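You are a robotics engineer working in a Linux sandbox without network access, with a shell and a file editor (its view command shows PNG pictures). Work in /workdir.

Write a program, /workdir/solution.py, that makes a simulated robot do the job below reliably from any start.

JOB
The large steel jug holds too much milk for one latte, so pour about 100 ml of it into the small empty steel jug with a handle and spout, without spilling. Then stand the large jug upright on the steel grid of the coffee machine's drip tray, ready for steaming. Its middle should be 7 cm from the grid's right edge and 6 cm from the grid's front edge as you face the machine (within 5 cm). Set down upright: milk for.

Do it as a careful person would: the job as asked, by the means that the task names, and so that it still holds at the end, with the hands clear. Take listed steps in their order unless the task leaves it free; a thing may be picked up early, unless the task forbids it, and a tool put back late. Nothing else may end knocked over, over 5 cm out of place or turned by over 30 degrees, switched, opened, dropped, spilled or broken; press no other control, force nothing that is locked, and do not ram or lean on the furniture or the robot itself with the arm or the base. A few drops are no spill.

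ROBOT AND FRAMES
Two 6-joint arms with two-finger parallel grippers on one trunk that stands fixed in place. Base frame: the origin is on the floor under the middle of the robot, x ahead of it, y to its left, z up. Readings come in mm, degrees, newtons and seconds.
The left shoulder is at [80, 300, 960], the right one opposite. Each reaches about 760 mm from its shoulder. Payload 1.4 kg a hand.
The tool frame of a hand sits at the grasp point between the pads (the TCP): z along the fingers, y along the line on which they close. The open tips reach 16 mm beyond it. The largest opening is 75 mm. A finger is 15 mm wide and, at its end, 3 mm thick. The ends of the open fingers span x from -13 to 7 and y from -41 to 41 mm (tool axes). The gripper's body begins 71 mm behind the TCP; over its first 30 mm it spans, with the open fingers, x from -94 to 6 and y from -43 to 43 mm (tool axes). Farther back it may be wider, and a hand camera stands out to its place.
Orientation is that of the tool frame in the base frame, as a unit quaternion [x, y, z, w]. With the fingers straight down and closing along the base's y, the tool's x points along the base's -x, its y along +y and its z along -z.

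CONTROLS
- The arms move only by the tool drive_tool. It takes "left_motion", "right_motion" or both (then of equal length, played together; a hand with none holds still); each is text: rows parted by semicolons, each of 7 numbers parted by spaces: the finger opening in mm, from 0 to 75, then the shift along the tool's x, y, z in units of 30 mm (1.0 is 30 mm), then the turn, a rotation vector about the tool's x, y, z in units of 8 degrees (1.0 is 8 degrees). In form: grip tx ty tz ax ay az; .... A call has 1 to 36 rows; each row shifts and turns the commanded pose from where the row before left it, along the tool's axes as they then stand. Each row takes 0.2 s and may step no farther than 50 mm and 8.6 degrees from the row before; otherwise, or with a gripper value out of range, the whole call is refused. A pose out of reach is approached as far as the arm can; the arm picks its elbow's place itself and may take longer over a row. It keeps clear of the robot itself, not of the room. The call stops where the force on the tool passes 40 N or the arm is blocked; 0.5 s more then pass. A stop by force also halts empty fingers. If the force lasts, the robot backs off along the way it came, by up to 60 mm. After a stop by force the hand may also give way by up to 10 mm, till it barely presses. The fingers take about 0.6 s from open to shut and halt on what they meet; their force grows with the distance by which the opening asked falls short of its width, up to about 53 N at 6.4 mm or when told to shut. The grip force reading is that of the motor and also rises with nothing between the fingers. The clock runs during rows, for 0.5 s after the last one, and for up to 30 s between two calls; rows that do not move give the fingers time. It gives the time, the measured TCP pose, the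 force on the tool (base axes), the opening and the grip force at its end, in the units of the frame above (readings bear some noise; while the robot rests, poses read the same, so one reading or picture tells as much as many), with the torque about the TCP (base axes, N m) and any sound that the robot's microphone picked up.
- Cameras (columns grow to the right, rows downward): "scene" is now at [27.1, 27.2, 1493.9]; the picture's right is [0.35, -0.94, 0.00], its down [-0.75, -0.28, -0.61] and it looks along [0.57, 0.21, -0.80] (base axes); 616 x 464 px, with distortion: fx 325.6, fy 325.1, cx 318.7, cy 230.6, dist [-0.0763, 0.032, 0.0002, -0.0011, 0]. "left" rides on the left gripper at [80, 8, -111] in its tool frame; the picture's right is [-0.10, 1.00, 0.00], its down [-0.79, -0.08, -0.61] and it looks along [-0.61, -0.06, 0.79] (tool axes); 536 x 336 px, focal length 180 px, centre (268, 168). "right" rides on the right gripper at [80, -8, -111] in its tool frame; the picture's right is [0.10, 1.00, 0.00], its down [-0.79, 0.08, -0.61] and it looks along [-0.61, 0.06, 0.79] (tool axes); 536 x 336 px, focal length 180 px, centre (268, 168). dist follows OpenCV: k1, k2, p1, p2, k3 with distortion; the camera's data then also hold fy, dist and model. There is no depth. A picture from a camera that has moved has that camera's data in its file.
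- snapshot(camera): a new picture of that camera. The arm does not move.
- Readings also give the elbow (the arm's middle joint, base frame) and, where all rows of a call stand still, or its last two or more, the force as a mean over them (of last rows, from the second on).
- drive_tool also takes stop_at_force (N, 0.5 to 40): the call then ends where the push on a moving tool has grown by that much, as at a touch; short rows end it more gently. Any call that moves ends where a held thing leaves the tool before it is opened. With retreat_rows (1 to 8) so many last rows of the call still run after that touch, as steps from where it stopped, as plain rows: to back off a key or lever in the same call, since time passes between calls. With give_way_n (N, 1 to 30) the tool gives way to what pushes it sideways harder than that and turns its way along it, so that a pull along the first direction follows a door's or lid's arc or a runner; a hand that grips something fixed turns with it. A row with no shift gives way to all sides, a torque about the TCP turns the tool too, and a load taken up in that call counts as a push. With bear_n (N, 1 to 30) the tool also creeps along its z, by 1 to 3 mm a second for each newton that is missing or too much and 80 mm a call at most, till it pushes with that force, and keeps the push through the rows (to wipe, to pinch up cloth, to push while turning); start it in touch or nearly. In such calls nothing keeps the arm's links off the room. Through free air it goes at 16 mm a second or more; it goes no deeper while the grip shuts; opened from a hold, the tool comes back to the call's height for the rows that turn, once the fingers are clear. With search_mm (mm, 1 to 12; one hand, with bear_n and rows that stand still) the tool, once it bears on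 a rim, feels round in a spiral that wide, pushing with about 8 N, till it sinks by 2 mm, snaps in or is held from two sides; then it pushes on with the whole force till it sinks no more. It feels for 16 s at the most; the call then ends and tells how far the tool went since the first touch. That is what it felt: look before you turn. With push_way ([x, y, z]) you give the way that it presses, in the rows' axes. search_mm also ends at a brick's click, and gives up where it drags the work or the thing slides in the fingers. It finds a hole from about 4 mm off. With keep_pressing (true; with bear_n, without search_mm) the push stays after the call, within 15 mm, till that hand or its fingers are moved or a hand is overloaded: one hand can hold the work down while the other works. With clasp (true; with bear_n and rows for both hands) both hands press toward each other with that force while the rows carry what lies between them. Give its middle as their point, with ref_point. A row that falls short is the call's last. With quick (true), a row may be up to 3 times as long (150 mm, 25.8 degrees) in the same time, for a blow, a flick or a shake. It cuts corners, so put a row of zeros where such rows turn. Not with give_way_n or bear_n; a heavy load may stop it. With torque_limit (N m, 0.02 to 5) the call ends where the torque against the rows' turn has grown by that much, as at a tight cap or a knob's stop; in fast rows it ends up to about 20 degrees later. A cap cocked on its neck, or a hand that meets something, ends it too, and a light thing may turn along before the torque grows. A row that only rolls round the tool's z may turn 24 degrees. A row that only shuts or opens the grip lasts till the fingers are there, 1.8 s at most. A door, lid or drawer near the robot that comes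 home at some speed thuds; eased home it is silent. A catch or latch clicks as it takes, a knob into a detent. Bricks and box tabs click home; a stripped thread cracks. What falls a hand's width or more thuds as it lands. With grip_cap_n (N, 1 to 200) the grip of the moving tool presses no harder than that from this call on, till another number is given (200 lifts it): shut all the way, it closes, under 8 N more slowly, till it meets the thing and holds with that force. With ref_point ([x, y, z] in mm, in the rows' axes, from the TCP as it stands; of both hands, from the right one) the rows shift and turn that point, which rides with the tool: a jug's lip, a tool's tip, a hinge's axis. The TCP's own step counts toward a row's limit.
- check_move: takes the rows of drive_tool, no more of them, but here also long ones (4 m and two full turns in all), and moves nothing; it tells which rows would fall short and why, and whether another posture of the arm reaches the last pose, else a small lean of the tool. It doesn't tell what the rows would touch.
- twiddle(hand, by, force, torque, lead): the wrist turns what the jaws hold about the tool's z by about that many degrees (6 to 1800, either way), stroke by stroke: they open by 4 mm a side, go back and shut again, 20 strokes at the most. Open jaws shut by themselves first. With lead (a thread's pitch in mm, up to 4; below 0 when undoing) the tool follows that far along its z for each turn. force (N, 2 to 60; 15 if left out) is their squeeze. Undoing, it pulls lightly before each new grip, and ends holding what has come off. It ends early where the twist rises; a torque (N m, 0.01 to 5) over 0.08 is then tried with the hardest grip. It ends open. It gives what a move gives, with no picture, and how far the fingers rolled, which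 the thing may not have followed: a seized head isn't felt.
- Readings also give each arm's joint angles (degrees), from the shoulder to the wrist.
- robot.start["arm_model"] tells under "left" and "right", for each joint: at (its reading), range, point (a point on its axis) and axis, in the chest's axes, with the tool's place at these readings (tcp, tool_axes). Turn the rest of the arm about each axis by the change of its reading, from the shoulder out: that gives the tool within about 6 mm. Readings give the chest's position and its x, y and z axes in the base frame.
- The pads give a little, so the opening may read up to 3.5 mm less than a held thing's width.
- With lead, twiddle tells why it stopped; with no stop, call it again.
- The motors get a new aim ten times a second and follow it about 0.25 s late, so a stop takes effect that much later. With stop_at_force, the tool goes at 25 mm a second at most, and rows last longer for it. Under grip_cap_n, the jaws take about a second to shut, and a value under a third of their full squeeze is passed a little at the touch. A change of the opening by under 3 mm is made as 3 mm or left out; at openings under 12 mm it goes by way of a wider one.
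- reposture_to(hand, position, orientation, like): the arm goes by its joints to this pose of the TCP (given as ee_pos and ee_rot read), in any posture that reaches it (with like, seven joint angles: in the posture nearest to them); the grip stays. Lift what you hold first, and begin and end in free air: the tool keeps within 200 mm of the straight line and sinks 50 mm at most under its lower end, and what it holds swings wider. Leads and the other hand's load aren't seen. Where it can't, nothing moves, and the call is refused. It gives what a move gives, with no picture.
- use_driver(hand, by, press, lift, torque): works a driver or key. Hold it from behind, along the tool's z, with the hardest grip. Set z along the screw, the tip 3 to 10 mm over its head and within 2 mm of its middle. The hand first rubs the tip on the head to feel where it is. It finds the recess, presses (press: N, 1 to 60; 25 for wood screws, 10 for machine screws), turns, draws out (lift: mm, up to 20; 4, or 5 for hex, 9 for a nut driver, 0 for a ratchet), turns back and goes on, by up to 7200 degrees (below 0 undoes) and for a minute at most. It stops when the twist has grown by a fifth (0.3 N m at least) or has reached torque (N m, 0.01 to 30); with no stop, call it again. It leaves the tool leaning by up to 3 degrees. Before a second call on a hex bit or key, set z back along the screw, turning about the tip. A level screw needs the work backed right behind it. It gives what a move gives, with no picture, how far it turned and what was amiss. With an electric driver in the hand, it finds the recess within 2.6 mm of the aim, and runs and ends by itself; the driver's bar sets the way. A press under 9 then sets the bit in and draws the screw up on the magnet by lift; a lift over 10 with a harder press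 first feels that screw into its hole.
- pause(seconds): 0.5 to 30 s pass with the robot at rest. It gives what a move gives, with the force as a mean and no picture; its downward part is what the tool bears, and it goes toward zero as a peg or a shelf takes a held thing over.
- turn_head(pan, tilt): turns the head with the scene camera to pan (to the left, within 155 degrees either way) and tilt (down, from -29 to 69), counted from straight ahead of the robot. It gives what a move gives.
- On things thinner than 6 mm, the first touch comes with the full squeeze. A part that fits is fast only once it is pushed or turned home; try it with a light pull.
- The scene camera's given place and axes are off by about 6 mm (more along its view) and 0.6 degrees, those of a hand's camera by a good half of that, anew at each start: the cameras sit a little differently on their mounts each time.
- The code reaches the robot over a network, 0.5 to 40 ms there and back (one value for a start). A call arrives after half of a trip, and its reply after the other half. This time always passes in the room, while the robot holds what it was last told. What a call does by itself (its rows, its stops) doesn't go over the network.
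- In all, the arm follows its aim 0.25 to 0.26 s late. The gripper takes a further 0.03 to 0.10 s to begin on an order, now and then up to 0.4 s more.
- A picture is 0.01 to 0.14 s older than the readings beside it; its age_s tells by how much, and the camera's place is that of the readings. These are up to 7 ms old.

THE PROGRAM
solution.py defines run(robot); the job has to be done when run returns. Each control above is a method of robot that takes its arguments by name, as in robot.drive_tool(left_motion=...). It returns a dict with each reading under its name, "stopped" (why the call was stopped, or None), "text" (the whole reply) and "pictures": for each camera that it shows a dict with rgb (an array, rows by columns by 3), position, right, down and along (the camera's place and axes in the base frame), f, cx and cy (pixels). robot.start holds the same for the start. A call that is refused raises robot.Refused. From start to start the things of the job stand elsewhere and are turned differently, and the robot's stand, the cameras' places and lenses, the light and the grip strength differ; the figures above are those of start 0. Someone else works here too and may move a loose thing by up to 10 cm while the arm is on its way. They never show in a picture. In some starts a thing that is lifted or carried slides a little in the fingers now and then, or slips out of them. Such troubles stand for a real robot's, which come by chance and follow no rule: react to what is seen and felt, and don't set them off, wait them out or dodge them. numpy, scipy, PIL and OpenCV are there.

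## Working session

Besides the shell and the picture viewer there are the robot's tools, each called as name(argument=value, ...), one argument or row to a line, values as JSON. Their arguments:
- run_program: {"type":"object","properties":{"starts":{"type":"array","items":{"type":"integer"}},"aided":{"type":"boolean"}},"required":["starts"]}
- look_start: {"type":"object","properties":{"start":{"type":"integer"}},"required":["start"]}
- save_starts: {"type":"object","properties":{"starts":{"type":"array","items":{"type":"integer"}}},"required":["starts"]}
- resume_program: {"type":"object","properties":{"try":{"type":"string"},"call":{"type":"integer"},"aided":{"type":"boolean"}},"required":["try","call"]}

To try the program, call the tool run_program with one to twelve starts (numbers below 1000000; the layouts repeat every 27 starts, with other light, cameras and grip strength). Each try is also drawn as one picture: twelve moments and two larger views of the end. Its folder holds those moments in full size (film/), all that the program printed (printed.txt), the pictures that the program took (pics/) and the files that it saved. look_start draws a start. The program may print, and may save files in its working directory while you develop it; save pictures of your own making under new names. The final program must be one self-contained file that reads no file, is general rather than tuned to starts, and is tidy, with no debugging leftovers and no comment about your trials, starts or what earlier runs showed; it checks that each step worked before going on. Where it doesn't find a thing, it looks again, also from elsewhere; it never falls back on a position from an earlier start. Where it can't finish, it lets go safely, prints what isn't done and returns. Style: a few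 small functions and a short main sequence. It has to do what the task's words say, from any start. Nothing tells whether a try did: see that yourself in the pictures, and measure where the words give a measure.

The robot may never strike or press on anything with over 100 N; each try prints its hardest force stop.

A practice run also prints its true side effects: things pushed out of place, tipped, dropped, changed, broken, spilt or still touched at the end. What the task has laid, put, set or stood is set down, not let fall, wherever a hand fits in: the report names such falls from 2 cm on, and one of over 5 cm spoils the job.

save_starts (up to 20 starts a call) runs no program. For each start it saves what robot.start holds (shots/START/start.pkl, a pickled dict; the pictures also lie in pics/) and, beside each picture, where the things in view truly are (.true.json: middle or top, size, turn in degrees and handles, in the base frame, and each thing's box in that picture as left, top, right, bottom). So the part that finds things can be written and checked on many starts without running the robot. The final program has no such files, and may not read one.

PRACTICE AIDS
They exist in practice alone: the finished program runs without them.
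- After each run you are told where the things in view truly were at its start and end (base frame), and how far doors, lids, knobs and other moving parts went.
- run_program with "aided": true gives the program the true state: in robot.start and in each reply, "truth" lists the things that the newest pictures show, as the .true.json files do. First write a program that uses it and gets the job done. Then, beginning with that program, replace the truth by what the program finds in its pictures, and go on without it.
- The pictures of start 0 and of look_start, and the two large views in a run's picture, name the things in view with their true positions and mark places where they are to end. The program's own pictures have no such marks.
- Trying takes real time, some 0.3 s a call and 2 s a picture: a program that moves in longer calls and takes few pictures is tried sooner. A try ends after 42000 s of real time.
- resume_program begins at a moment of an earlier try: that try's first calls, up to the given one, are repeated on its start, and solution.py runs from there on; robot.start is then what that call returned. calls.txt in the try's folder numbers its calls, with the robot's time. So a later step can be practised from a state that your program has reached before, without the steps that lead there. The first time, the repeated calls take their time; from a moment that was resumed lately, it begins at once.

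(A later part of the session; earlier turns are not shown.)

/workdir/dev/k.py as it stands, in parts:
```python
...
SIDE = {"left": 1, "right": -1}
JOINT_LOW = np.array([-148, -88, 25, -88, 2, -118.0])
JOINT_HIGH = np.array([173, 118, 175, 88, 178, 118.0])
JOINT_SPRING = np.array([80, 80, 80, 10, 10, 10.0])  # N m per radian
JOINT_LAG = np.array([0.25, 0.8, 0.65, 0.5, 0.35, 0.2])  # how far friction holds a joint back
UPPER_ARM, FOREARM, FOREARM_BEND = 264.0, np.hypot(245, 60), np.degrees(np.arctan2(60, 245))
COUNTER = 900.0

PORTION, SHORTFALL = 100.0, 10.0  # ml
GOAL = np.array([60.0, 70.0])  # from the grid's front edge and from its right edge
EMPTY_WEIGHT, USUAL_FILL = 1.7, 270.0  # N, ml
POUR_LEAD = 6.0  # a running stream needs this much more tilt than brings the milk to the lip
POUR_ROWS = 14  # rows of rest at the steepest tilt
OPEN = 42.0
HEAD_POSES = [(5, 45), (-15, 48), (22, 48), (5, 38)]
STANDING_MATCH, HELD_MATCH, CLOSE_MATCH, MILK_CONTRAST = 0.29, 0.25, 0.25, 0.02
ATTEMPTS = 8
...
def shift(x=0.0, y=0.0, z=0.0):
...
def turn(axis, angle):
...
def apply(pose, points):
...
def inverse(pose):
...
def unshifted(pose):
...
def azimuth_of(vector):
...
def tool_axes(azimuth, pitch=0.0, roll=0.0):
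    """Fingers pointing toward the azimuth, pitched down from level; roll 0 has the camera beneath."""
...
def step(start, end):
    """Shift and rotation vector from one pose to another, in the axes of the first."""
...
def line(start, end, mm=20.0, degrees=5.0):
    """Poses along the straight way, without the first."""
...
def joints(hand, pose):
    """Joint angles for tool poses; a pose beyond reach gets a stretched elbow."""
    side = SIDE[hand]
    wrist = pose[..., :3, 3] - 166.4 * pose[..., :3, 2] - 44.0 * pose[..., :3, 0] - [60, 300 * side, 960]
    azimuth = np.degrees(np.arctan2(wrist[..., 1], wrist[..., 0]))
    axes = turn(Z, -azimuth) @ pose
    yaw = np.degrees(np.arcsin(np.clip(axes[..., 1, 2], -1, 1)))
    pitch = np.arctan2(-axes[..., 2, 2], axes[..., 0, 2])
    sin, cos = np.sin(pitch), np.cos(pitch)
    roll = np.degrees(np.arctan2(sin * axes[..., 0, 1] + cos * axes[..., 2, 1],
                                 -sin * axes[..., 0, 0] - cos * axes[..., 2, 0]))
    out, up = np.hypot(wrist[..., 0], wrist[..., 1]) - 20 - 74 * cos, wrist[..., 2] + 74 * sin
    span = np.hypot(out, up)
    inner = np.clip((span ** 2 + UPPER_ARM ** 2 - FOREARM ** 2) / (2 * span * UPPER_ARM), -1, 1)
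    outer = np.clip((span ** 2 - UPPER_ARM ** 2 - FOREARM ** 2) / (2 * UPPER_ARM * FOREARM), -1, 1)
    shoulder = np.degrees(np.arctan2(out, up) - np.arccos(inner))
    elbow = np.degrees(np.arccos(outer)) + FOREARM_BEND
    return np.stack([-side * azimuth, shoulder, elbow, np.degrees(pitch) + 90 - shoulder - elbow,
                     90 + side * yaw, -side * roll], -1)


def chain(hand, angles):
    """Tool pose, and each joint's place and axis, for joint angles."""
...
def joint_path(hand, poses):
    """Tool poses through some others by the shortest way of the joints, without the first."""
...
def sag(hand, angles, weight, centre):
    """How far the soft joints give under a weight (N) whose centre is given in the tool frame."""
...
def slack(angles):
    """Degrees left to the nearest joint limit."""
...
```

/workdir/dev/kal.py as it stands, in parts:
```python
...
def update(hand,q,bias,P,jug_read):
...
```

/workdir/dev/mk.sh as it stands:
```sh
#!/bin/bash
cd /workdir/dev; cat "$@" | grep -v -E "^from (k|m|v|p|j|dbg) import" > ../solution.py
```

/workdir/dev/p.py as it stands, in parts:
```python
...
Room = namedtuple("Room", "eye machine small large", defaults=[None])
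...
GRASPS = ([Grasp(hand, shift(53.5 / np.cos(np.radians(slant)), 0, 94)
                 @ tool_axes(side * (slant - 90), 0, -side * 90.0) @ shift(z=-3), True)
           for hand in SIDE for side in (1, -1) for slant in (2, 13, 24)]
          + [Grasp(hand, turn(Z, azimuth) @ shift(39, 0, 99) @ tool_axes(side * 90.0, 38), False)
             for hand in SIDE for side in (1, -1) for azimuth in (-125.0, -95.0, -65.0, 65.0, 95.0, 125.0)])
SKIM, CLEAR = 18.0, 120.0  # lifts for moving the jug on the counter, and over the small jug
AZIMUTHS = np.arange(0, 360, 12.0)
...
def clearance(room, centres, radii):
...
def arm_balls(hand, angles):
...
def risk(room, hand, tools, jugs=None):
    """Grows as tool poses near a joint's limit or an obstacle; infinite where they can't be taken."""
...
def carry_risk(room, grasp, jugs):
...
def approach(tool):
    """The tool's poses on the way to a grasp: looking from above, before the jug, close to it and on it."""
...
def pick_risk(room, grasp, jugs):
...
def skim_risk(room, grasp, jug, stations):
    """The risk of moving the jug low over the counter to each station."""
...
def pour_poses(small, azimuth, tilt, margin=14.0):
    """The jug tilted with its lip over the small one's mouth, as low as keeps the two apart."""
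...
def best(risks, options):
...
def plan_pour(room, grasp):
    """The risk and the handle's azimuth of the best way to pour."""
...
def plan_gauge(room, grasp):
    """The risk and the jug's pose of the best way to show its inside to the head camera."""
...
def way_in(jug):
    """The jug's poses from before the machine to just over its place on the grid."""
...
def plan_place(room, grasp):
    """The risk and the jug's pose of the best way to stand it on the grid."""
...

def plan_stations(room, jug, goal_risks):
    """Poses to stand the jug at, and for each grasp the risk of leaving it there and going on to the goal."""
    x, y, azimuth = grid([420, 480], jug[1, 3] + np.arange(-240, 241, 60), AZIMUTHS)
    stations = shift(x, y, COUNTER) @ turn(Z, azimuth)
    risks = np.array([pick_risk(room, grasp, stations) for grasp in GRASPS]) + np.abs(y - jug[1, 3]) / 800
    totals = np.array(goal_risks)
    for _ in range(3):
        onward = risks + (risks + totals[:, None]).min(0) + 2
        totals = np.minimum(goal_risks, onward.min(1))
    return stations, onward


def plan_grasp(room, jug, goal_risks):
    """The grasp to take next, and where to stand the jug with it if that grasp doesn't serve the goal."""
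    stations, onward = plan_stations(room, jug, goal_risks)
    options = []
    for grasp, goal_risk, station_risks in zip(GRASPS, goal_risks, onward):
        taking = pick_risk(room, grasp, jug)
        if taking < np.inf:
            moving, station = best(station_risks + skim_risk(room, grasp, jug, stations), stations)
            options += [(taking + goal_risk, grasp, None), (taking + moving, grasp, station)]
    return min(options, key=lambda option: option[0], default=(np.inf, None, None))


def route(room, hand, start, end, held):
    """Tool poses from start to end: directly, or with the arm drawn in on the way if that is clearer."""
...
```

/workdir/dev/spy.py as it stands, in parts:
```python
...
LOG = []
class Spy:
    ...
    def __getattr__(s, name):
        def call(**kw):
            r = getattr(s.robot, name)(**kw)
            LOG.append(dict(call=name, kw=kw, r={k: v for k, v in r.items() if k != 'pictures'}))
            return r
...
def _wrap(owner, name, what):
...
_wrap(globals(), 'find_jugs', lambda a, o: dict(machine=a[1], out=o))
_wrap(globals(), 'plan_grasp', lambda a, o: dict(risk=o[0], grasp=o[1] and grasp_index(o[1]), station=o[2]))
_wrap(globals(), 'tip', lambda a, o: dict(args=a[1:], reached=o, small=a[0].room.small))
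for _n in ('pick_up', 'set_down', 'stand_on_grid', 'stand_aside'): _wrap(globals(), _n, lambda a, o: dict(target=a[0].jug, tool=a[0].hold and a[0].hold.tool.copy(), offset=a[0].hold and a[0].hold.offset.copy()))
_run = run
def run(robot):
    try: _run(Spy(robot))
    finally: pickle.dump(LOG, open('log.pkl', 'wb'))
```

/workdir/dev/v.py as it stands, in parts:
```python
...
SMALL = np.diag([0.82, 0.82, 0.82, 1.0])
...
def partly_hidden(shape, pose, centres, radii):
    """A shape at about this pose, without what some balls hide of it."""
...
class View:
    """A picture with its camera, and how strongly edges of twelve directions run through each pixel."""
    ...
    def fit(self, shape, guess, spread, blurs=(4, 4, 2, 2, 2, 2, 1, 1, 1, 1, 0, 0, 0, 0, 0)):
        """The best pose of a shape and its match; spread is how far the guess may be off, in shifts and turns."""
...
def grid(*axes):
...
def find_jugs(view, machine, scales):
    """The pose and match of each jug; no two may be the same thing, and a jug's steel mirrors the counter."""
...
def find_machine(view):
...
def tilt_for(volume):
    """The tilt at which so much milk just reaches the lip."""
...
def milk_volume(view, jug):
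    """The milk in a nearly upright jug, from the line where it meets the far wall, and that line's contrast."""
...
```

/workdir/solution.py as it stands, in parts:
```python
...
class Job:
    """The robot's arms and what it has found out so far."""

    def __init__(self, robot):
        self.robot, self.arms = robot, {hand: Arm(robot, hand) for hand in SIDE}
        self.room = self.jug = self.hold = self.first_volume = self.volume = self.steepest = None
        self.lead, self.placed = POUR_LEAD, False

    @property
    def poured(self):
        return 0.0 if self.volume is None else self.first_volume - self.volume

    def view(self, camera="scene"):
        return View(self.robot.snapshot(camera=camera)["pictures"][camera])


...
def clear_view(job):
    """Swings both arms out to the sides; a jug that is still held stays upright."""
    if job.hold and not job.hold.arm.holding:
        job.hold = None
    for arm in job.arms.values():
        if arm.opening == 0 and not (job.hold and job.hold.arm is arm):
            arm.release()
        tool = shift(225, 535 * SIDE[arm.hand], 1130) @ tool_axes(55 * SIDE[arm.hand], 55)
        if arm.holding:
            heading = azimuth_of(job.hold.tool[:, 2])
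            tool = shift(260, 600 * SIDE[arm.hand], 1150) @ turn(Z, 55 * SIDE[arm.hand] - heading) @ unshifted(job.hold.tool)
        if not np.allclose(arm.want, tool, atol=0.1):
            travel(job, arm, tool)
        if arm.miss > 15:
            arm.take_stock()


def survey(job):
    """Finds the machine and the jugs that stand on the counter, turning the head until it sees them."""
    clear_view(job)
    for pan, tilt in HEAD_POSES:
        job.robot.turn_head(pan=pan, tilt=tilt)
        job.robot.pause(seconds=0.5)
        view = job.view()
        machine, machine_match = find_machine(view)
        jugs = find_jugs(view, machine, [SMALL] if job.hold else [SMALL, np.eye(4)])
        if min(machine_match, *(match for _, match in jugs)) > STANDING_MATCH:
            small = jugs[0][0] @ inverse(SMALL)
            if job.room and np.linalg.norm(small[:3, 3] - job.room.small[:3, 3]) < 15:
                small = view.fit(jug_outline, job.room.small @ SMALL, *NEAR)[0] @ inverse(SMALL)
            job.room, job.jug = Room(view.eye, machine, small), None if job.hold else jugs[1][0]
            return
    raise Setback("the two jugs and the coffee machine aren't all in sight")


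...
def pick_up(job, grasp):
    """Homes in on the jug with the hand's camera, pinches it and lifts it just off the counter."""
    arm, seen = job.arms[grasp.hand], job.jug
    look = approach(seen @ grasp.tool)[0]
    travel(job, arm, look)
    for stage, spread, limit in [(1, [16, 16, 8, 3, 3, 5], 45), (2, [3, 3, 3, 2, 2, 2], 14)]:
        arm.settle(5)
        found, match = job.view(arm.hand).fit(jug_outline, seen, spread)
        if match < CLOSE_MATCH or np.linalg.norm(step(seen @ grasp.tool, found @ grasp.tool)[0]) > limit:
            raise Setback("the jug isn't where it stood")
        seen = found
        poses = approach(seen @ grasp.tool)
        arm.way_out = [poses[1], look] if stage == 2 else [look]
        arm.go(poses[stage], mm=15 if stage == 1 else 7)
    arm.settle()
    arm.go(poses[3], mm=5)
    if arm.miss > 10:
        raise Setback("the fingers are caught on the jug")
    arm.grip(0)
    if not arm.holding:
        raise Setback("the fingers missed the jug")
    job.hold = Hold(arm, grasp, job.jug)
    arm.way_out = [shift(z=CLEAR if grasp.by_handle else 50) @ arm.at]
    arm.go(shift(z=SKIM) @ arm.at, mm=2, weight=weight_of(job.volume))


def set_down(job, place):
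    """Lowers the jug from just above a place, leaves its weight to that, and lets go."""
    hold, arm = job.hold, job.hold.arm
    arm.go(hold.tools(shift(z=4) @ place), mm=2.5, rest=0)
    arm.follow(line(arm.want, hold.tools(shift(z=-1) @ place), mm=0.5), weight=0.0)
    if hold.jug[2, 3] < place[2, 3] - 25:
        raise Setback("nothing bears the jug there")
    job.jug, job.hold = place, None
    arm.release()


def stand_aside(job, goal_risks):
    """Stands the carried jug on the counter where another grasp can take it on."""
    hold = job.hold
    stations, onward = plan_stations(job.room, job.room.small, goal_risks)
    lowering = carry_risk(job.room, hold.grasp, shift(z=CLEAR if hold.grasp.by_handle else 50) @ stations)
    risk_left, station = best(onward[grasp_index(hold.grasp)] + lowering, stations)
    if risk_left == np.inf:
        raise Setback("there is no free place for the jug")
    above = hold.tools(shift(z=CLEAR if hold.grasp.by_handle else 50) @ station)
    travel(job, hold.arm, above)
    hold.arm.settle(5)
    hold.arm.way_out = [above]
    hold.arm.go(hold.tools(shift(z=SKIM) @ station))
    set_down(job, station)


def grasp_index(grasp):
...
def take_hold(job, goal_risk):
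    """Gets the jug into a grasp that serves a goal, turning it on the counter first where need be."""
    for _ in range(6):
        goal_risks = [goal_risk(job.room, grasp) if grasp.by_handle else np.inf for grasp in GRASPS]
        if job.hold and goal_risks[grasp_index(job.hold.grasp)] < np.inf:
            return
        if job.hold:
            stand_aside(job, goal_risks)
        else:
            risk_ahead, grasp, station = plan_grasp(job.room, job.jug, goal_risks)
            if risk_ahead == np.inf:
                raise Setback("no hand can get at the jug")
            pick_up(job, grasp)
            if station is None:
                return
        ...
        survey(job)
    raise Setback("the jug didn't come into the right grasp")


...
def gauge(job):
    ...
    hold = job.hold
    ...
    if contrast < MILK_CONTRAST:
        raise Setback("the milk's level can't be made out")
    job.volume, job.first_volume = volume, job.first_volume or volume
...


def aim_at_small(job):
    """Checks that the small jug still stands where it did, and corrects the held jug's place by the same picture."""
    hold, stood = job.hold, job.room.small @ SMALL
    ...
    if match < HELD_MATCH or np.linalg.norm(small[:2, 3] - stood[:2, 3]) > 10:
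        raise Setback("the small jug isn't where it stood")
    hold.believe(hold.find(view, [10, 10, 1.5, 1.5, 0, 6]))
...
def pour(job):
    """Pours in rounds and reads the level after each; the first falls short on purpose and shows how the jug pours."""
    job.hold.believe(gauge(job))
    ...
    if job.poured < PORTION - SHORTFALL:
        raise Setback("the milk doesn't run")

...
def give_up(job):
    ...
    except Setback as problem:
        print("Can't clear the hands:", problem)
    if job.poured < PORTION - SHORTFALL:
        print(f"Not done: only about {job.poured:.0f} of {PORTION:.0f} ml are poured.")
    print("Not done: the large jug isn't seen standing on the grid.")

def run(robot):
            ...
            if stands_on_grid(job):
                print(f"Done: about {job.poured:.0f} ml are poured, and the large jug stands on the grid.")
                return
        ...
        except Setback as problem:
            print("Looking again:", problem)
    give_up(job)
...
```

```bash
cd /workdir/dev; python - <<'E'
def sub(f,a,b,n=1):
    s=open(f).read(); assert s.count(a)>=1,(f,a); open(f,'w').write(s.replace(a,b))
sub('k.py','''JOINT_HIGH = np.array([173, 118, 175, 88, 178, 118.0])''','''JOINT_HIGH = np.array([173, 118, 175, 88, 175, 118.0])''')
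sub('k.py','''UPPER_ARM, FOREARM''','''JOINT_DOUBT = np.array([0.4, 0.5, 0.5, 3.0, 1.5, 3.5])  # how far a joint's reading may be off
UPPER_ARM, FOREARM''') if 0 else None
s=open('k.py').read()
s=s.replace('''JOINT_LAG = np.array([0.25, 0.8, 0.65, 0.5, 0.35, 0.2])  # how far friction holds a joint back
''','''JOINT_LAG = np.array([0.25, 0.8, 0.65, 0.5, 0.35, 0.2])  # how far friction holds a joint back
JOINT_DOUBT = np.array([0.4, 0.5, 0.5, 3.0, 1.5, 3.5])  # how far a joint's reading may be off
''').replace('''COUNTER = 900.0
''','''LONGEST_SPAN = 513.0  # from the shoulder to the wrist
COUNTER = 900.0
''',1).replace("span = np.hypot(out, up)\n","span = np.minimum(np.hypot(out, up), LONGEST_SPAN)\n")
s=s.replace("a pose beyond reach gets a stretched elbow.","where a pose is beyond reach, the tool falls short but keeps its direction.")
open('k.py','w').write(s)

sub('p.py','''def plan_stations(room, jug, goal_risks):
    """Poses to stand the jug at, and for each grasp the risk of leaving it there and going on to the goal."""
    x, y, azimuth = grid([420, 480], jug[1, 3] + np.arange(-240, 241, 60), AZIMUTHS)
    stations = shift(x, y, COUNTER) @ turn(Z, azimuth)
    risks = np.array([pick_risk(room, grasp, stations) for grasp in GRASPS]) + np.abs(y - jug[1, 3]) / 800
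    totals = np.array(goal_risks)
    for _ in range(3):
        onward = risks + (risks + totals[:, None]).min(0) + 2
        totals = np.minimum(goal_risks, onward.min(1))
    return stations, onward
''','''def plan_stations(room, near, goal_risks):
    """Poses to stand the jug at, and for each the risk of going on from there to the goal."""
    x, y, azimuth = grid([420, 480], near[1, 3] + np.arange(-240, 241, 60), AZIMUTHS)
    stations = shift(x, y, COUNTER) @ turn(Z, azimuth)
    risks = np.array([pick_risk(room, grasp, stations) for grasp in GRASPS])
    totals = np.array(goal_risks)
    for _ in range(3):
        onward = (risks + totals[:, None]).min(0) + 2 + np.abs(y - near[1, 3]) / 400
        totals = np.minimum(goal_risks, (risks + onward).min(1))
    return stations, onward
''')
sub('p.py','''    for grasp, goal_risk, station_risks in zip(GRASPS, goal_risks, onward):
        taking = pick_risk(room, grasp, jug)
        if taking < np.inf:
            moving, station = best(station_risks + skim_risk(room, grasp, jug, stations), stations)
''','''    for grasp, goal_risk in zip(GRASPS, goal_risks):
        taking = pick_risk(room, grasp, jug)
        if taking < np.inf:
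            moving, station = best(skim_risk(room, grasp, jug, stations) + pick_risk(room, grasp, stations) + onward, stations)
''')
E
cat > m.py <<'E'
from p import *


# ---------------------------------------------------------------- moving

class Setback(Exception):
    """A step did not work; the robot has to draw back and look again."""


class Arm:
    """Drives one arm to wanted poses, aiming off by what its joints give, hold back and misread."""

    def __init__(self, robot, hand):
        self.robot, self.hand, self.reply = robot, hand, robot.start
        self.opening, self.weight, self.centre = OPEN, 0.0, np.zeros(3)
        self.bias, self.doubt = np.zeros(6), np.diag(JOINT_DOUBT ** 2)
        self.way_out = []  # the poses that lead back into free air
        self.take_stock()

    @property
    def read(self):
        pose = shift(*self.reply[self.hand + "_ee_pos"])
        pose[:3, :3] = Rotation.from_quat(self.reply[self.hand + "_ee_rot"]).as_matrix()
        return pose

    @property
    def fix(self):
        """Takes poses that go by the readings to the true ones."""
        angles = joints(self.hand, self.read)
        return chain(self.hand, angles + self.bias)[0] @ inverse(chain(self.hand, angles)[0])

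    @property
    def at(self):
        return self.fix @ self.read

    @property
    def holding(self):
        return self.opening == 0 and 1.0 < self.reply[self.hand + "_opening"] < 8

    @property
    def miss(self):
        """How far the tool is from the wanted pose, counting 2 mm for a degree."""
        offset, angle = step(self.at, self.want)
        return max(np.linalg.norm(offset), 2 * np.linalg.norm(angle))

    def calibrate(self, seen):
        """Learns the joints' bias from how the standing jug seems to lean and hover (a Kalman step)."""
        angles, jug = joints(self.hand, self.at), self.fix @ seen
        _, places, axes = chain(self.hand, angles)
        middle = apply(jug, [70 * Z])[0]
        effect = np.c_[axes[:, :2], np.radians(np.cross(axes, middle - places))[:, 2]].T
        error = np.r_[np.degrees(np.cross(jug[:3, 2], Z))[:2], COUNTER + 70 - middle[2]]
        gain = self.doubt @ effect.T @ inverse(effect @ self.doubt @ effect.T + np.diag([1.4, 1.4, 5.0]) ** 2)
        self.bias, self.doubt = self.bias + gain @ error, self.doubt - gain @ effect @ self.doubt
        self.angles = self.angles + gain @ error
        self.want = chain(self.hand, joints(self.hand, self.want) + gain @ error)[0]

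    def stay(self):
        """Makes the place where the arm has come to rest the wanted one."""
        self.want, self.trim, self.lag = self.at, np.zeros(6), np.zeros(6)
        self.angles = joints(self.hand, self.want)

    def aim_for(self, angles, weight):
        angles = angles - self.bias - sag(self.hand, angles, weight, self.centre)
        return chain(self.hand, np.clip(angles, JOINT_LOW + 1, JOINT_HIGH - 1))[0]

    def take_stock(self):
        """Infers the motors' aim from the readings."""
        self.stay()
        self.aim = self.aim_for(self.angles, self.weight)

    def follow(self, poses, weight=None, rest=2):
        """Goes through the poses, a row each, while the borne weight changes to the one given."""
        path = joints(self.hand, np.array(poses))
        if self.weight and slack(path).min() < -6:
            raise Setback(f"the {self.hand} arm can't carry the jug that way")
        weights = np.linspace(self.weight, self.weight if weight is None else weight, len(poses) + 1)[1:]
        aims = [self.aim]
        for angles, borne in zip(path + self.trim, weights):
            self.lag, self.angles = np.clip(self.lag + 3 * (angles - self.angles), -JOINT_LAG, JOINT_LAG), angles
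            aims += list(line(aims[-1], self.aim_for(angles + self.lag, borne), 45, 8.2))
        aims += [aims[-1]] * rest
        self.want, self.weight = poses[-1], weights[-1]
        for first in range(1, len(aims), 36):
            self.send(aims[first:first + 36])

    def send(self, aims):
        rows = []
        for aim in aims:
            offset, angle = step(self.aim, aim)
            rows.append(" ".join(f"{value:.5f}" for value in [self.opening, *offset / 30, *angle / 8]))
            self.aim = aim
        self.reply = self.robot.drive_tool(**{self.hand + "_motion": ";".join(rows)})
        if self.reply["stopped"] or self.weight and not self.holding:
            self.weight *= self.holding
            self.take_stock()
            raise Setback(f"the {self.hand} arm stopped: {self.reply['stopped'] or 'the jug left its fingers'}")

    def go(self, pose, mm=15.0, degrees=4.0, **options):
        self.follow(line(self.want, pose, mm, degrees), **options)

    def settle(self, mm=2.5):
        """Trims the aim until the readings agree with the wanted pose; for free air only."""
        for _ in range(3):
            if self.miss < mm:
                return
            error = joints(self.hand, self.want) - joints(self.hand, self.at)
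            self.trim = self.trim + np.clip(0.8 * error, -1.2, 1.2)
            self.follow([self.want], rest=1)
        if self.miss > 10:
            self.stay()
            raise Setback(f"something holds the {self.hand} arm back")

    def grip(self, opening):
        self.opening = opening
        self.follow([self.want], rest=4)

    def release(self):
        """Takes the spring out of the joints, so that the hand stays where it is, and opens."""
        self.stay()
        self.follow([self.want], weight=0.0)
        self.grip(OPEN)
        back = self.want @ shift(z=-62)
        self.way_out = [back, shift(z=80) @ back]

    def leave(self, weight):
        while self.way_out:
            self.go(self.way_out.pop(0), mm=10, weight=weight * self.holding, rest=0)


class Hold:
    """The jug in a hand: turns wanted poses of the jug into poses of the tool, as pictures correct them."""

    def __init__(self, arm, grasp, jug):
        self.arm, self.grasp = arm, grasp
        self.offset = (jug @ grasp.tool)[:3, 3] - arm.at[:3, 3] - 3 * Z
        arm.centre = apply(inverse(grasp.tool), [(3, 0, 40)])[0]

    @property
    def jug(self):
        return shift(*self.offset) @ self.arm.at @ inverse(self.grasp.tool)

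    def tools(self, jugs):
        return shift(*-self.offset) @ jugs @ self.grasp.tool

    def balls(self):
        centres, radii = arm_balls(self.arm.hand, joints(self.arm.hand, self.arm.at))
        return centres + self.offset, radii

    def find(self, view, spread=10):
        """Sees where the jug is and how far it has turned in the fingers; the readings tell its height and tilt better."""
        shape = partly_hidden(bare_jug_outline, self.jug, *self.balls())
        jug, match = view.fit(shape, self.jug, [spread, spread, spread / 4, 0, 0, 6])
        if match < HELD_MATCH:
            raise Setback("the jug isn't seen in the hand")
        tool = self.grasp.tool
        turned = shift(*tool[:3, 3]) @ unshifted(inverse(jug) @ self.arm.at)
        self.grasp = self.grasp._replace(tool=turned)
        self.offset[:2] = (jug @ turned)[:2, 3] - self.arm.at[:2, 3]
        return jug
E
cat > j.py <<'E'
from m import *


# ---------------------------------------------------------------- the job

class Job:
    """The robot's arms and what it has found out so far."""

    def __init__(self, robot):
        self.robot, self.arms = robot, {hand: Arm(robot, hand) for hand in SIDE}
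        self.room = self.jug = self.hold = None
        self.volume, self.poured, self.lead, self.steepest = USUAL_FILL, 0.0, POUR_LEAD, 0.0
        self.tipped = self.placed = False

    def view(self, camera="scene"):
        return View(self.robot.snapshot(camera=camera)["pictures"][camera])


def weight_of(volume):
    return EMPTY_WEIGHT + 0.0101 * volume


def travel(job, arm, tool):
    arm.leave(weight_of(job.volume))
    arm.trim = np.zeros(6)
    room = job.room and job.room._replace(large=None if job.hold else job.jug)
    arm.follow(route(room, arm.hand, arm.want, tool, job.hold.grasp.tool if arm.holding else None))


def carry(job, jug):
    travel(job, job.hold.arm, job.hold.tools(jug))
    job.hold.arm.settle(5)


def clear_view(job):
    """Swings both arms out to the sides; a jug that is still held stays upright."""
    if job.hold and not job.hold.arm.holding:
        job.hold = None
    for arm in job.arms.values():
        if arm.opening == 0 and not (job.hold and job.hold.arm is arm):
            arm.release()
        side = SIDE[arm.hand]
        tool = shift(225, 535 * side, 1130) @ tool_axes(55 * side, 55)
        if arm.holding:
            held = job.hold.grasp.tool
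            tool = shift(260, 600 * side, 1150) @ turn(Z, 55 * side - azimuth_of(held[:, 2])) @ unshifted(held)
        if not np.allclose(arm.want, tool, atol=0.1):
            travel(job, arm, tool)
        if arm.miss > 15:
            arm.take_stock()


def survey(job):
    """Finds the machine and the jugs that stand on the counter, turning the head until it sees them."""
    clear_view(job)
    for pan, tilt in HEAD_POSES:
        job.robot.turn_head(pan=pan, tilt=tilt)
        job.robot.pause(seconds=0.5)
        view = job.view()
        machine, machine_match = find_machine(view)
        jugs = find_jugs(view, machine, [SMALL] if job.hold else [SMALL, np.eye(4)])
        if min(machine_match, *(match for _, match in jugs)) > STANDING_MATCH:
            job.room, job.jug = Room(view.eye, machine, jugs[0][0] @ inverse(SMALL)), None if job.hold else jugs[1][0]
            return
    raise Setback("the two jugs and the coffee machine aren't all in sight")


def sight_jug(job, arm, expected, spread, limit):
    """Finds the standing jug with the hand's camera, within a limit of where it is expected."""
    seen, match = job.view(arm.hand).fit(jug_outline, inverse(arm.fix) @ expected, spread)
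    if match < CLOSE_MATCH:
        raise Setback("the jug isn't where it stood")
    arm.calibrate(seen)
    jug = arm.fix @ seen
    if np.linalg.norm(jug[:2, 3] - expected[:2, 3]) > limit:
        raise Setback("the jug has moved")
    return jug


def pick_up(job, grasp):
    """Homes in on the jug with the hand's camera, pinches it and lifts it just off the counter."""
    arm = job.arms[grasp.hand]
    look = approach(job.jug @ grasp.tool)[0]
    travel(job, arm, look)
    arm.settle(5)
    jug = sight_jug(job, arm, job.jug, [16, 16, 12, 3, 3, 5], 45)
    before = approach(jug @ grasp.tool)[1]
    arm.way_out = [look]
    arm.go(before)
    arm.settle(5)
    *_, close, pinch = approach(sight_jug(job, arm, jug, [3, 3, 3, 1.5, 1.5, 2], 14) @ grasp.tool)
    arm.way_out = [before, look]
    arm.go(close, mm=7)
    arm.settle()
    arm.go(pinch, mm=5)
    if arm.miss > 10:
        raise Setback("the fingers are caught on the jug")
    arm.grip(0)
    if not arm.holding:
        raise Setback("the fingers missed the jug")
    job.hold = Hold(arm, grasp, job.jug)
    arm.way_out = [shift(z=carrying_height(grasp)) @ arm.at]
    arm.go(shift(z=SKIM) @ arm.at, mm=2, weight=weight_of(job.volume))


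def carrying_height(grasp):
    return CLEAR if grasp.by_handle else 50


def set_down(job, place):
    """Lowers the jug from just above a place, leaves its weight to that, and lets go."""
    hold, arm = job.hold, job.hold.arm
    arm.go(hold.tools(shift(z=4) @ place), mm=2.5, rest=0)
    arm.follow(line(arm.want, hold.tools(shift(z=-3) @ place), mm=0.7), weight=0.0)
    if hold.jug[2, 3] < place[2, 3] - 25:
        raise Setback("nothing bears the jug there")
    job.jug, job.hold = place, None
    arm.release()


def move_over(job, station):
    """Moves the jug low over the counter and stands it there."""
    arm = job.hold.arm
    arm.way_out = []
    arm.follow(joint_path(arm.hand, [arm.want, job.hold.tools(shift(z=SKIM) @ station)]))
    arm.way_out = [shift(z=50) @ arm.want]
    set_down(job, station)


def stand_aside(job, goal_risks):
    """Stands the carried jug on the counter where another grasp can take it on."""
    hold, lift = job.hold, shift(z=carrying_height(job.hold.grasp))
    stations, onward = plan_stations(job.room, job.room.small, goal_risks)
    lowering = carry_risk(job.room, hold.grasp, lift @ stations) + pick_risk(job.room, hold.grasp, stations)
    risk_ahead, station = best(lowering + onward, stations)
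    if risk_ahead == np.inf:
        raise Setback("there is no free place for the jug")
    carry(job, lift @ station)
    hold.arm.way_out = [hold.arm.want]
    hold.arm.go(hold.tools(shift(z=SKIM) @ station))
    set_down(job, station)


def take_hold(job, goal_risk):
    """Gets the jug into a grasp that serves a goal, turning it on the counter first where need be."""
    for _ in range(6):
        if job.hold and goal_risk(job.room, job.hold.grasp) < np.inf:
            return
        goal_risks = [goal_risk(job.room, grasp) for grasp in GRASPS]
        if job.hold:
            stand_aside(job, goal_risks)
        else:
            risk_ahead, grasp, station = plan_grasp(job.room, job.jug, goal_risks)
            if risk_ahead == np.inf:
                raise Setback("no hand can get at the jug")
            pick_up(job, grasp)
            if station is None:
                return
            move_over(job, station)
        survey(job)
    raise Setback("the jug didn't come into the right grasp")


def pour_risk(room, grasp):
    if not grasp.by_handle:
        return np.inf
    return plan_pour(room, grasp)[0] + plan_gauge(room, grasp)[0] + min(place_risk(room, grasp), 6)


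def place_risk(room, grasp):
    return plan_place(room, grasp)[0] if grasp.by_handle else np.inf


def gauge(job):
    """Shows the jug to the head camera, reads how much milk it holds, and books what has left it."""
    hold = job.hold
    carry(job, plan_gauge(job.room, hold.grasp)[1])
    job.robot.pause(seconds=1.0)
    view = job.view()
    volume, contrast = milk_volume(view, hold.find(view, 18))
    if contrast < MILK_CONTRAST:
        raise Setback("the milk's level can't be made out")
    if job.tipped:
        job.poured += job.volume - volume
        job.lead = job.steepest - tilt_for(volume)
        print(f"Poured so far: {job.poured:.0f} ml")
    job.volume, job.tipped, hold.arm.weight = volume, False, weight_of(volume)


def aim_at_small(job):
    """Checks that the small jug still stands where it did, and corrects the held jug's place by the same picture."""
    hold, stood, view = job.hold, job.room.small @ SMALL, job.view()
    centres, radii = hold.balls()
    shape = partly_hidden(jug_outline, stood, np.r_[centres, apply(hold.jug, [25 * Z, 55 * Z, 85 * Z])], np.r_[radii, 45, 45, 45])
    small, match = view.fit(shape, stood, [5, 5, 0, 0, 0, 4], (2, 1, 1, 1, 0, 0, 0))
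    if match < HELD_MATCH or np.linalg.norm(small[:2, 3] - stood[:2, 3]) > 10:
        raise Setback("the small jug isn't where it stood")
    hold.find(view)


def tip(job, ready, steepest, volume_after):
    """Tilts the jug over the small one, first to just short of pouring, then on, and back."""
    hold, arm = job.hold, job.hold.arm
    azimuth = plan_pour(job.room, hold.grasp)[1]

    def tools(first, last, per_row, margin):
        tilts = np.linspace(first, last, int(abs(last - first) / per_row) + 2)
        return hold.tools(pour_poses(job.room.small, azimuth, tilts, margin))

    carry(job, pour_poses(job.room.small, azimuth, 0.0, 32))
    aim_at_small(job)
    arm.way_out = [arm.want]
    arm.follow(tools(0, ready, 2.5, 28))
    arm.settle(5)
    aim_at_small(job)
    arm.go(tools(ready, ready, 1, 14)[0], mm=5)
    arm.settle(4)
    job.tipped, job.steepest = True, steepest
    arm.follow(tools(ready, steepest, 0.8, 14), weight=weight_of(volume_after), rest=POUR_ROWS)
    job.steepest = np.degrees(np.arccos(hold.jug[2, 2]))
    arm.follow(np.vstack([tools(steepest, ready, 3, 14), tools(ready, 0, 3.5, 28)]))
    arm.way_out = []


def pour(job):
    """Pours in rounds and reads the level after each; the first falls short on purpose and shows how the jug pours."""
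    for _ in range(8):
        take_hold(job, pour_risk)
        gauge(job)
        if job.poured > PORTION - SHORTFALL:
            return
        if pour_risk(job.room, job.hold.grasp) < np.inf:
            volume_after = job.volume - (PORTION - job.poured) * (0.55 if job.poured < 20 else 1.0)
            ready = tilt_for(job.volume) + min(job.lead - POUR_LEAD, 0) - 5
            tip(job, ready, max(tilt_for(volume_after) + job.lead, job.steepest + 1.8), volume_after)
    raise Setback("the milk doesn't run")


def stand_on_grid(job):
    """Carries the jug to the machine, corrects its place by two pictures on the way in, and sets it down."""
    hold, arm = job.hold, job.hold.arm
    carry(job, shift(z=25) @ way_in(plan_place(job.room, hold.grasp)[1])[0])
    hold.find(job.view())
    risk_ahead, target = plan_place(job.room, hold.grasp)
    if risk_ahead == np.inf:
        raise Setback("the jug has turned too far in the fingers")
    way = way_in(target)
    arm.go(hold.tools(way[1]))
    arm.settle(5)
    hold.find(job.view())
    arm.go(hold.tools(way[1]))
    arm.settle(5)
    arm.way_out = list(hold.tools(way[[5, 3, 1]]))
    arm.follow(np.vstack([line(a, b, mm=8) for a, b in zip(hold.tools(way[1:]), hold.tools(way[2:]))]))
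    set_down(job, target)
    job.placed = True
    back = arm.way_out[0]
    arm.way_out = [back, shift(-60, 0, 30) @ back]


def stands_on_grid(job):
    clear_view(job)
    jug, match = job.view().fit(jug_outline, job.jug, [12, 12, 0, 0, 0, 8])
    off = apply(inverse(job.room.machine), [jug[:3, 3]])[0, :2] - GOAL
    return match > STANDING_MATCH and np.linalg.norm(off) < 45


def give_up(job):
    try:
        clear_view(job)
        if job.hold:
            stand_aside(job, np.zeros(len(GRASPS)))
            clear_view(job)
    except Setback as problem:
        print("Can't clear the hands:", problem)
    if job.poured < PORTION - SHORTFALL:
        print(f"Not done: only about {job.poured:.0f} of {PORTION:.0f} ml are poured.")
    print("Not done: the large jug isn't seen standing on the grid.")


def run(robot):
    job = Job(robot)
    for _ in range(ATTEMPTS):
        try:
            if not job.placed:
                survey(job)
                if job.poured <= PORTION - SHORTFALL:
                    pour(job)
                take_hold(job, place_risk)
                stand_on_grid(job)
            if stands_on_grid(job):
                print(f"Done: about {job.poured:.0f} ml are poured, and the large jug stands on the grid.")
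                return
            break
        except Setback as problem:
            print("Looking again:", problem)
    give_up(job)
E
python - <<'E'
s=open('spy.py').read()
s=s.replace("o[1] and grasp_index(o[1])","o[1] and [i for i,g in enumerate(GRASPS) if g is o[1]][0]")
s=s.replace("reached=o,","reached=a[0].steepest,").replace("a[0].hold.tool.copy()","a[0].hold.grasp.tool.copy()")
s=s.replace('''_run = run
def run(robot):
    try: _run(Spy(robot))
''','''_wrap(Arm, 'calibrate', lambda a, o: dict(hand=a[0].hand, bias=a[0].bias.copy(), jug=a[0].fix @ a[1]))
_wrap(Hold, 'find', lambda a, o: dict(tool=a[0].grasp.tool.copy(), offset=a[0].offset.copy(), jug=a[0].jug))
_wrap(Job, '__init__', lambda a, o: globals().update(JOB=a[0]) or {})
def peek(job):
    """dev only: look into the small jug with a hand camera"""
    if job.hold or not job.placed: return
    s = job.room.small[:3, 3]; opts = []
    for hand in SIDE:
        cam = np.array([80, 8 * SIDE[hand], -111.]); along = np.array([-.61, -.06 * SIDE[hand], .79])
        for az in np.arange(-90, 91, 15.):
            for roll in (0, 180, 90, -90):
                for pitch in (10, 25, 40, 55, 70, 85):
                    T = tool_axes(az, pitch, roll); d = T[:3, :3] @ along
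                    for el in (62,):
                        h = d[:2] / np.linalg.norm(d[:2]); ray = np.r_[h * np.cos(np.radians(el)), -np.sin(np.radians(el))]
                        ang = np.degrees(np.arccos(ray @ d)); inT = T[:3, :3].T @ ray
                        if ang > 32 or inT[0] > -.62: continue
                        opts.append((hand, shift(*(s + 86 * Z - 135 * ray - T[:3, :3] @ cam)) @ T))
    room = job.room
    rs = [risk(room, h, T[None])[0] + (30 / max(clearance(room, *arm_balls(h, joints(h, T))), 1)) ** 2 + 2 * (not job.arms[h].bias.any()) for h, T in opts]
    if min(rs) > 6: return print('no peek')
    h, T = opts[int(np.argmin(rs))]; arm = job.arms[h]
    travel(job, arm, shift(z=40) @ T); arm.go(T); arm.settle(5); v = job.view(h)
    J, m = v.fit(jug_outline, inverse(arm.fix) @ room.small @ SMALL, [14, 14, 8, 2, 2, 5])
    LOG.append(dict(call='peek', pose=J, fix=arm.fix))
    J = J.copy(); out = milk_volume(v, J)
    print('PEEK', round(m, 2), round(out[0] * .82 ** 3), round(out[1], 3))
    arm.go(shift(z=60) @ T)
_run = run
def run(robot):
    try:
        _run(Spy(robot))
        try: peek(JOB)
        except Setback as e: print('peek failed', e)
''')
open('spy.py','w').write(s)
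E
python - <<'E'
import sys; sys.path.insert(0,'/workdir/dev')
from k import *
T=chain('left',np.array([0,40,26,-20,90,90.]))[0]; print(joints('left',T), joints('left',shift(x=60)@T))
E
time python an6.py
```

```text
[ -0.          39.70237899  26.60928934 -20.31166833  90.
  90.        ] [ -0.          43.98758164  26.60928934 -24.59687098  90.
  90.        ]
0  l-0(1.0)->[480. 103.],-72 r-1(0.7)->[420. -77.],-12 l+1(0.6) pour 1.1@84.0 gauge 0.3@12 place 1.0@108,82 best 0.7 3.8
1  rrim32(4.2)->[ 420. -188.],-156 l-2(0.4)->[ 480. -188.],-120 r-0(1.8) pour 1.1@288.0 gauge 0.3@-24 place 1.1@-132,88 best 0.6 2.8
2  lrim18(4.2)->[480.   9.],156 r+2(0.7)->[ 480. -171.],48 l+0(0.3) pour 1.2@60.0 gauge 0.3@24 place 0.7@120,82 best 0.7 3.2
3  r+2(0.4)->[ 480. -227.],48 l+0(0.3) pour 1.2@60.0 gauge 0.3@24 place 0.7@120,82 best 0.7 2.3
4  l-1(0.6)->[480. 116.],-60 r-2(0.5)->[ 480. -124.],-12 l+1(0.5) pour 1.3@60.0 gauge 0.3@12 place 1.0@108,82 best 0.7 3.3
5  r+2(0.4)->[ 480. -142.],60 l+0(0.4) pour 1.3@60.0 gauge 0.3@24 place 0.7@120,82 best 0.7 2.0
6  l+0(2.1) pour 1.1@96.0 gauge 0.3@24 place 0.7@120,82 best 0.7 1.1
7  l-2(0.7)->[480. 139.],-48 r-2(0.4)->[ 420. -101.],0 l+0(0.4) pour 1.1@96.0 gauge 0.3@24 place 0.7@120,82 best 0.7 3.6
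8  l-2(0.6)->[480.  76.],-60 r-2(0.6)->[ 420. -164.],-12 l+0(0.8) pour 1.1@72.0 gauge 0.3@24 place 0.8@120,82 best 0.8 3.6
9  l+2(0.8) pour 1.8@84.0 gauge 0.3@0 place 2.3@96,82 best 0.7 1.7
10  r+1(0.4)->[ 480. -187.],60 l+0(0.4) pour 1.1@84.0 gauge 0.3@24 place 0.7@120,82 best 0.7 2.6
11  r-0(0.8) pour 1.0@312.0 gauge 0.3@-24 place inf@0,76 best 0.8 1.7
12  r-2(0.7)->[420.  22.],12 l+1(0.4) pour 1.0@96.0 gauge 0.3@12 place 1.0@108,82 best 0.7 2.9
13  r+2(0.7)->[ 480. -286.],36 l+2(0.3)->[ 420. -106.],-24 r-0(0.7) pour 1.1@288.0 gauge 0.3@-24 place 1.0@-132,88 best 0.6 3.3
14  rrim25(4.2)->[420.  69.],24 l+0(0.4) pour 1.1@84.0 gauge 0.3@24 place 1.2@120,76 best 1.2 2.3
15  r-2(0.3)->[420.  92.],24 l+0(0.6) pour 1.2@108.0 gauge 0.3@24 place 0.7@120,82 best 0.7 2.7
16  rrim24(4.2)->[ 480. -172.],48 l+0(0.3) pour 1.1@84.0 gauge 0.3@24 place 0.7@120,82 best 0.7 2.3
17  r-2(0.8)->[420. -84.],0 l+0(0.5) pour 1.1@84.0 gauge 0.3@24 place 0.7@120,82 best 0.7 2.5
18  r+2(0.9)->[ 480. -203.],48 l+0(0.3) pour 1.2@60.0 gauge 0.3@24 place 0.7@120,82 best 0.7 2.5
19  l+0(0.7) pour 1.2@72.0 gauge 0.3@24 place 0.8@120,82 best 0.8 1.4
20  r-2(0.7)->[ 420. -146.],-12 l+1(0.4) pour 1.1@84.0 gauge 0.3@12 place 1.4@108,88 best 0.8 2.5
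21  r-0(1.1)->[420.  24.],0 l+1(0.6) pour 1.2@84.0 gauge 0.3@12 place 1.4@108,88 best 0.8 2.7
22  l+0(0.4) pour 1.1@96.0 gauge 0.3@24 place 0.7@120,82 best 0.7 1.5
23  r-2(1.4)->[480. -58.],0 l+0(0.9) pour 1.4@60.0 gauge 0.3@24 place 0.7@120,82 best 0.7 2.7
24  l-0(1.7)->[480. 115.],-72 r-1(0.7)->[420. 115.],12 l+1(0.8) pour 1.1@96.0 gauge 0.3@12 place 1.0@108,82 best 0.7 3.8
25  r+0(1.8)->[ 480. -314.],60 l+0(0.5) pour 1.1@108.0 gauge 0.3@24 place 0.7@120,82 best 0.7 2.5
26  l-1(0.6)->[480.  86.],-72 r-2(1.0)->[420.  26.],12 l+1(0.5) pour 1.1@84.0 gauge 0.3@12 place 1.0@108,82 best 0.7 3.9
real	1m11.649s
user	1m7.920s
sys	0m3.679s
```

```bash
cd /workdir/dev; ./mk.sh k.py v.py p.py m.py j.py spy.py; python -c "import ast;ast.parse(open('../solution.py').read())"
```

```text
(no output)
```

run_program(
  starts=[1,6,12,14],
  aided=true,
)

```text
start 1: the program ran to its end; ended at 380 s after 165 calls; force stops 1, the hardest at 40 N; side effects: none; picture: runs/014_start1/film.png
truly, at the start (base frame, mm): milk jug middle [395.0, -182.0, 955.0], turned 144.0 degrees; small milk jug middle [552.0, -58.0, 945.0], turned 18.0 degrees; brewing spot top [792.0, -178.0, 961.0], turned -90.0 degrees; kitchen scale tare button middle [634.0, 515.0, 919.0], slid to -0.0 (shut 0.0, open 2.0); portafilter middle [691.0, 350.0, 930.0], turned -90.0 degrees
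truly, at the end (base frame, mm): milk jug middle [773.0, -166.0, 1016.0], turned -99.0 degrees; small milk jug middle [552.0, -58.0, 945.0], turned 18.0 degrees
truly, parts that move: kitchen scale tare button slides from 0 (shut) to 2 (open) mm: -0 at the start, -0 to -0 on the way, -0 at the end; two-cup button slides from 0 (shut) to 2 (open) mm: -0 at the start, -0 to -0 on the way, -0 at the end; one-cup button slides from 0 (shut) to 2 (open) mm: -0 at the start, -0 to -0 on the way, -0 at the end; top coffee cabinet drawer slides from 0 (shut) to 475 (open) mm: 0 at the start, 0 to 0 on the way, 0 at the end; steam wand turns from 0 (shut) to 45 (open) degrees: -0 at the start, -0 to -0 on the way, -0 at the end; program button slides from 0 (shut) to 2 (open) mm: -0 at the start, -0 to -0 on the way, -0 at the end; dose dial turns from 0 (shut) to 60 (open) degrees: 60 at the start, 60 to 60 on the way, 60 at the end; grind button slides from 0 (shut) to 2 (open) mm: -0 at the start, -0 to -0 on the way, -0 at the end
Poured so far: 58 ml
Poured so far: 99 ml
Looking again: the right arm stopped: stopped in row 15 (right hand): the force on the tool passed its limit at 40 N (the readings are from after the stop); the commanded pose is now the measured one
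Done: about 99 ml are poured, and the large jug stands on the grid.
no peek

start 6: the program ran to its end; ended at 176 s after 68 calls; force stops 0; side effects: none; picture: runs/014_start6/film.png
truly, at the start (base frame, mm): milk jug middle [564.0, -62.0, 955.0], turned 109.0 degrees; small milk jug middle [598.0, 289.0, 945.0], turned -179.0 degrees; brewing spot top [792.0, 122.0, 961.0], turned -90.0 degrees; top coffee cabinet drawer middle [555.0, 100.0, 771.0], slid to 0.0 (shut 0.0, open 475.0)
truly, at the end (base frame, mm): milk jug middle [763.0, 129.0, 1016.0], turned 115.0 degrees; small milk jug middle [598.0, 289.0, 945.0], turned -179.0 degrees
truly, parts that move: top coffee cabinet drawer slides from 0 (shut) to 475 (open) mm: 0 at the start, 0 to 0 on the way, 0 at the end; steam wand turns from 0 (shut) to 45 (open) degrees: -0 at the start, -0 to -0 on the way, -0 at the end; two-cup button slides from 0 (shut) to 2 (open) mm: -0 at the start, -0 to -0 on the way, -0 at the end; one-cup button slides from 0 (shut) to 2 (open) mm: -0 at the start, -0 to -0 on the way, -0 at the end; program button slides from 0 (shut) to 2 (open) mm: -0 at the start, -0 to -0 on the way, -0 at the end; steam dial turns from 0 (shut) to 60 (open) degrees: 0 at the start, 0 to 0 on the way, 0 at the end; dose dial turns from 0 (shut) to 60 (open) degrees: 60 at the start, 60 to 60 on the way, 60 at the end; grind button slides from 0 (shut) to 2 (open) mm: -0 at the start, -0 to -0 on the way, -0 at the end
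Poured so far: 64 ml
Poured so far: 80 ml
Poured so far: 110 ml
Done: about 110 ml are poured, and the large jug stands on the grid.
no peek

start 12: the program ran to its end; ended at 192 s after 80 calls; force stops 0; side effects: none; picture: runs/014_start12/film.png
truly, at the start (base frame, mm): milk jug middle [452.0, 18.0, 955.0], turned -25.0 degrees; small milk jug middle [534.0, 330.0, 945.0], turned -104.0 degrees; brewing spot top [792.0, 122.0, 961.0], turned -90.0 degrees; top coffee cabinet drawer middle [555.0, 100.0, 771.0], slid to 0.0 (shut 0.0, open 475.0)
truly, at the end (base frame, mm): milk jug middle [769.0, 139.0, 1016.0], turned 131.0 degrees; small milk jug middle [534.0, 330.0, 945.0], turned -104.0 degrees
truly, parts that move: top coffee cabinet drawer slides from 0 (shut) to 475 (open) mm: 0 at the start, 0 to 0 on the way, 0 at the end; steam wand turns from 0 (shut) to 45 (open) degrees: -0 at the start, -0 to -0 on the way, -0 at the end; two-cup button slides from 0 (shut) to 2 (open) mm: -0 at the start, -0 to -0 on the way, -0 at the end; one-cup button slides from 0 (shut) to 2 (open) mm: -0 at the start, -0 to -0 on the way, -0 at the end; program button slides from 0 (shut) to 2 (open) mm: -0 at the start, -0 to -0 on the way, -0 at the end; dose dial turns from 0 (shut) to 60 (open) degrees: 60 at the start, 60 to 60 on the way, 60 at the end; steam dial turns from 0 (shut) to 60 (open) degrees: 0 at the start, 0 to 0 on the way, 0 at the end; grind button slides from 0 (shut) to 2 (open) mm: -0 at the start, -0 to -0 on the way, -0 at the end
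Poured so far: 81 ml
Poured so far: 96 ml
Done: about 96 ml are poured, and the large jug stands on the grid.
no peek

start 14: the program ran to its end; ended at 148 s after 69 calls; force stops 0; side effects: none; picture: runs/014_start14/film.png
truly, at the start (base frame, mm): milk jug middle [413.0, 138.0, 955.0], turned 58.0 degrees; small milk jug middle [609.0, 195.0, 945.0], turned -170.0 degrees; brewing spot top [792.0, 122.0, 961.0], turned -90.0 degrees; top coffee cabinet drawer middle [555.0, 100.0, 771.0], slid to 0.0 (shut 0.0, open 475.0)
truly, at the end (base frame, mm): milk jug middle [764.0, 135.0, 1016.0], turned 123.0 degrees; small milk jug middle [609.0, 195.0, 945.0], turned -171.0 degrees; brewing spot top [792.0, 122.0, 961.0], turned -90.0 degrees
truly, parts that move: top coffee cabinet drawer slides from 0 (shut) to 475 (open) mm: 0 at the start, 0 to 0 on the way, 0 at the end; dose dial turns from 0 (shut) to 60 (open) degrees: 60 at the start, 60 to 60 on the way, 60 at the end; grind button slides from 0 (shut) to 2 (open) mm: -0 at the start, -0 to -0 on the way, -0 at the end; program button slides from 0 (shut) to 2 (open) mm: -0 at the start, -0 to -0 on the way, -0 at the end; power button slides from 0 (shut) to 2 (open) mm: -0 at the start, -0 to -0 on the way, -0 at the end; one-cup button slides from 0 (shut) to 2 (open) mm: -0 at the start, -0 to -0 on the way, -0 at the end; two-cup button slides from 0 (shut) to 2 (open) mm: -0 at the start, -0 to -0 on the way, -0 at the end; steam wand turns from 0 (shut) to 45 (open) degrees: -0 at the start, -0 to -0 on the way, -0 at the end
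Poured so far: 71 ml
Poured so far: 97 ml
Done: about 97 ml are poured, and the large jug stands on the grid.
no peek
```

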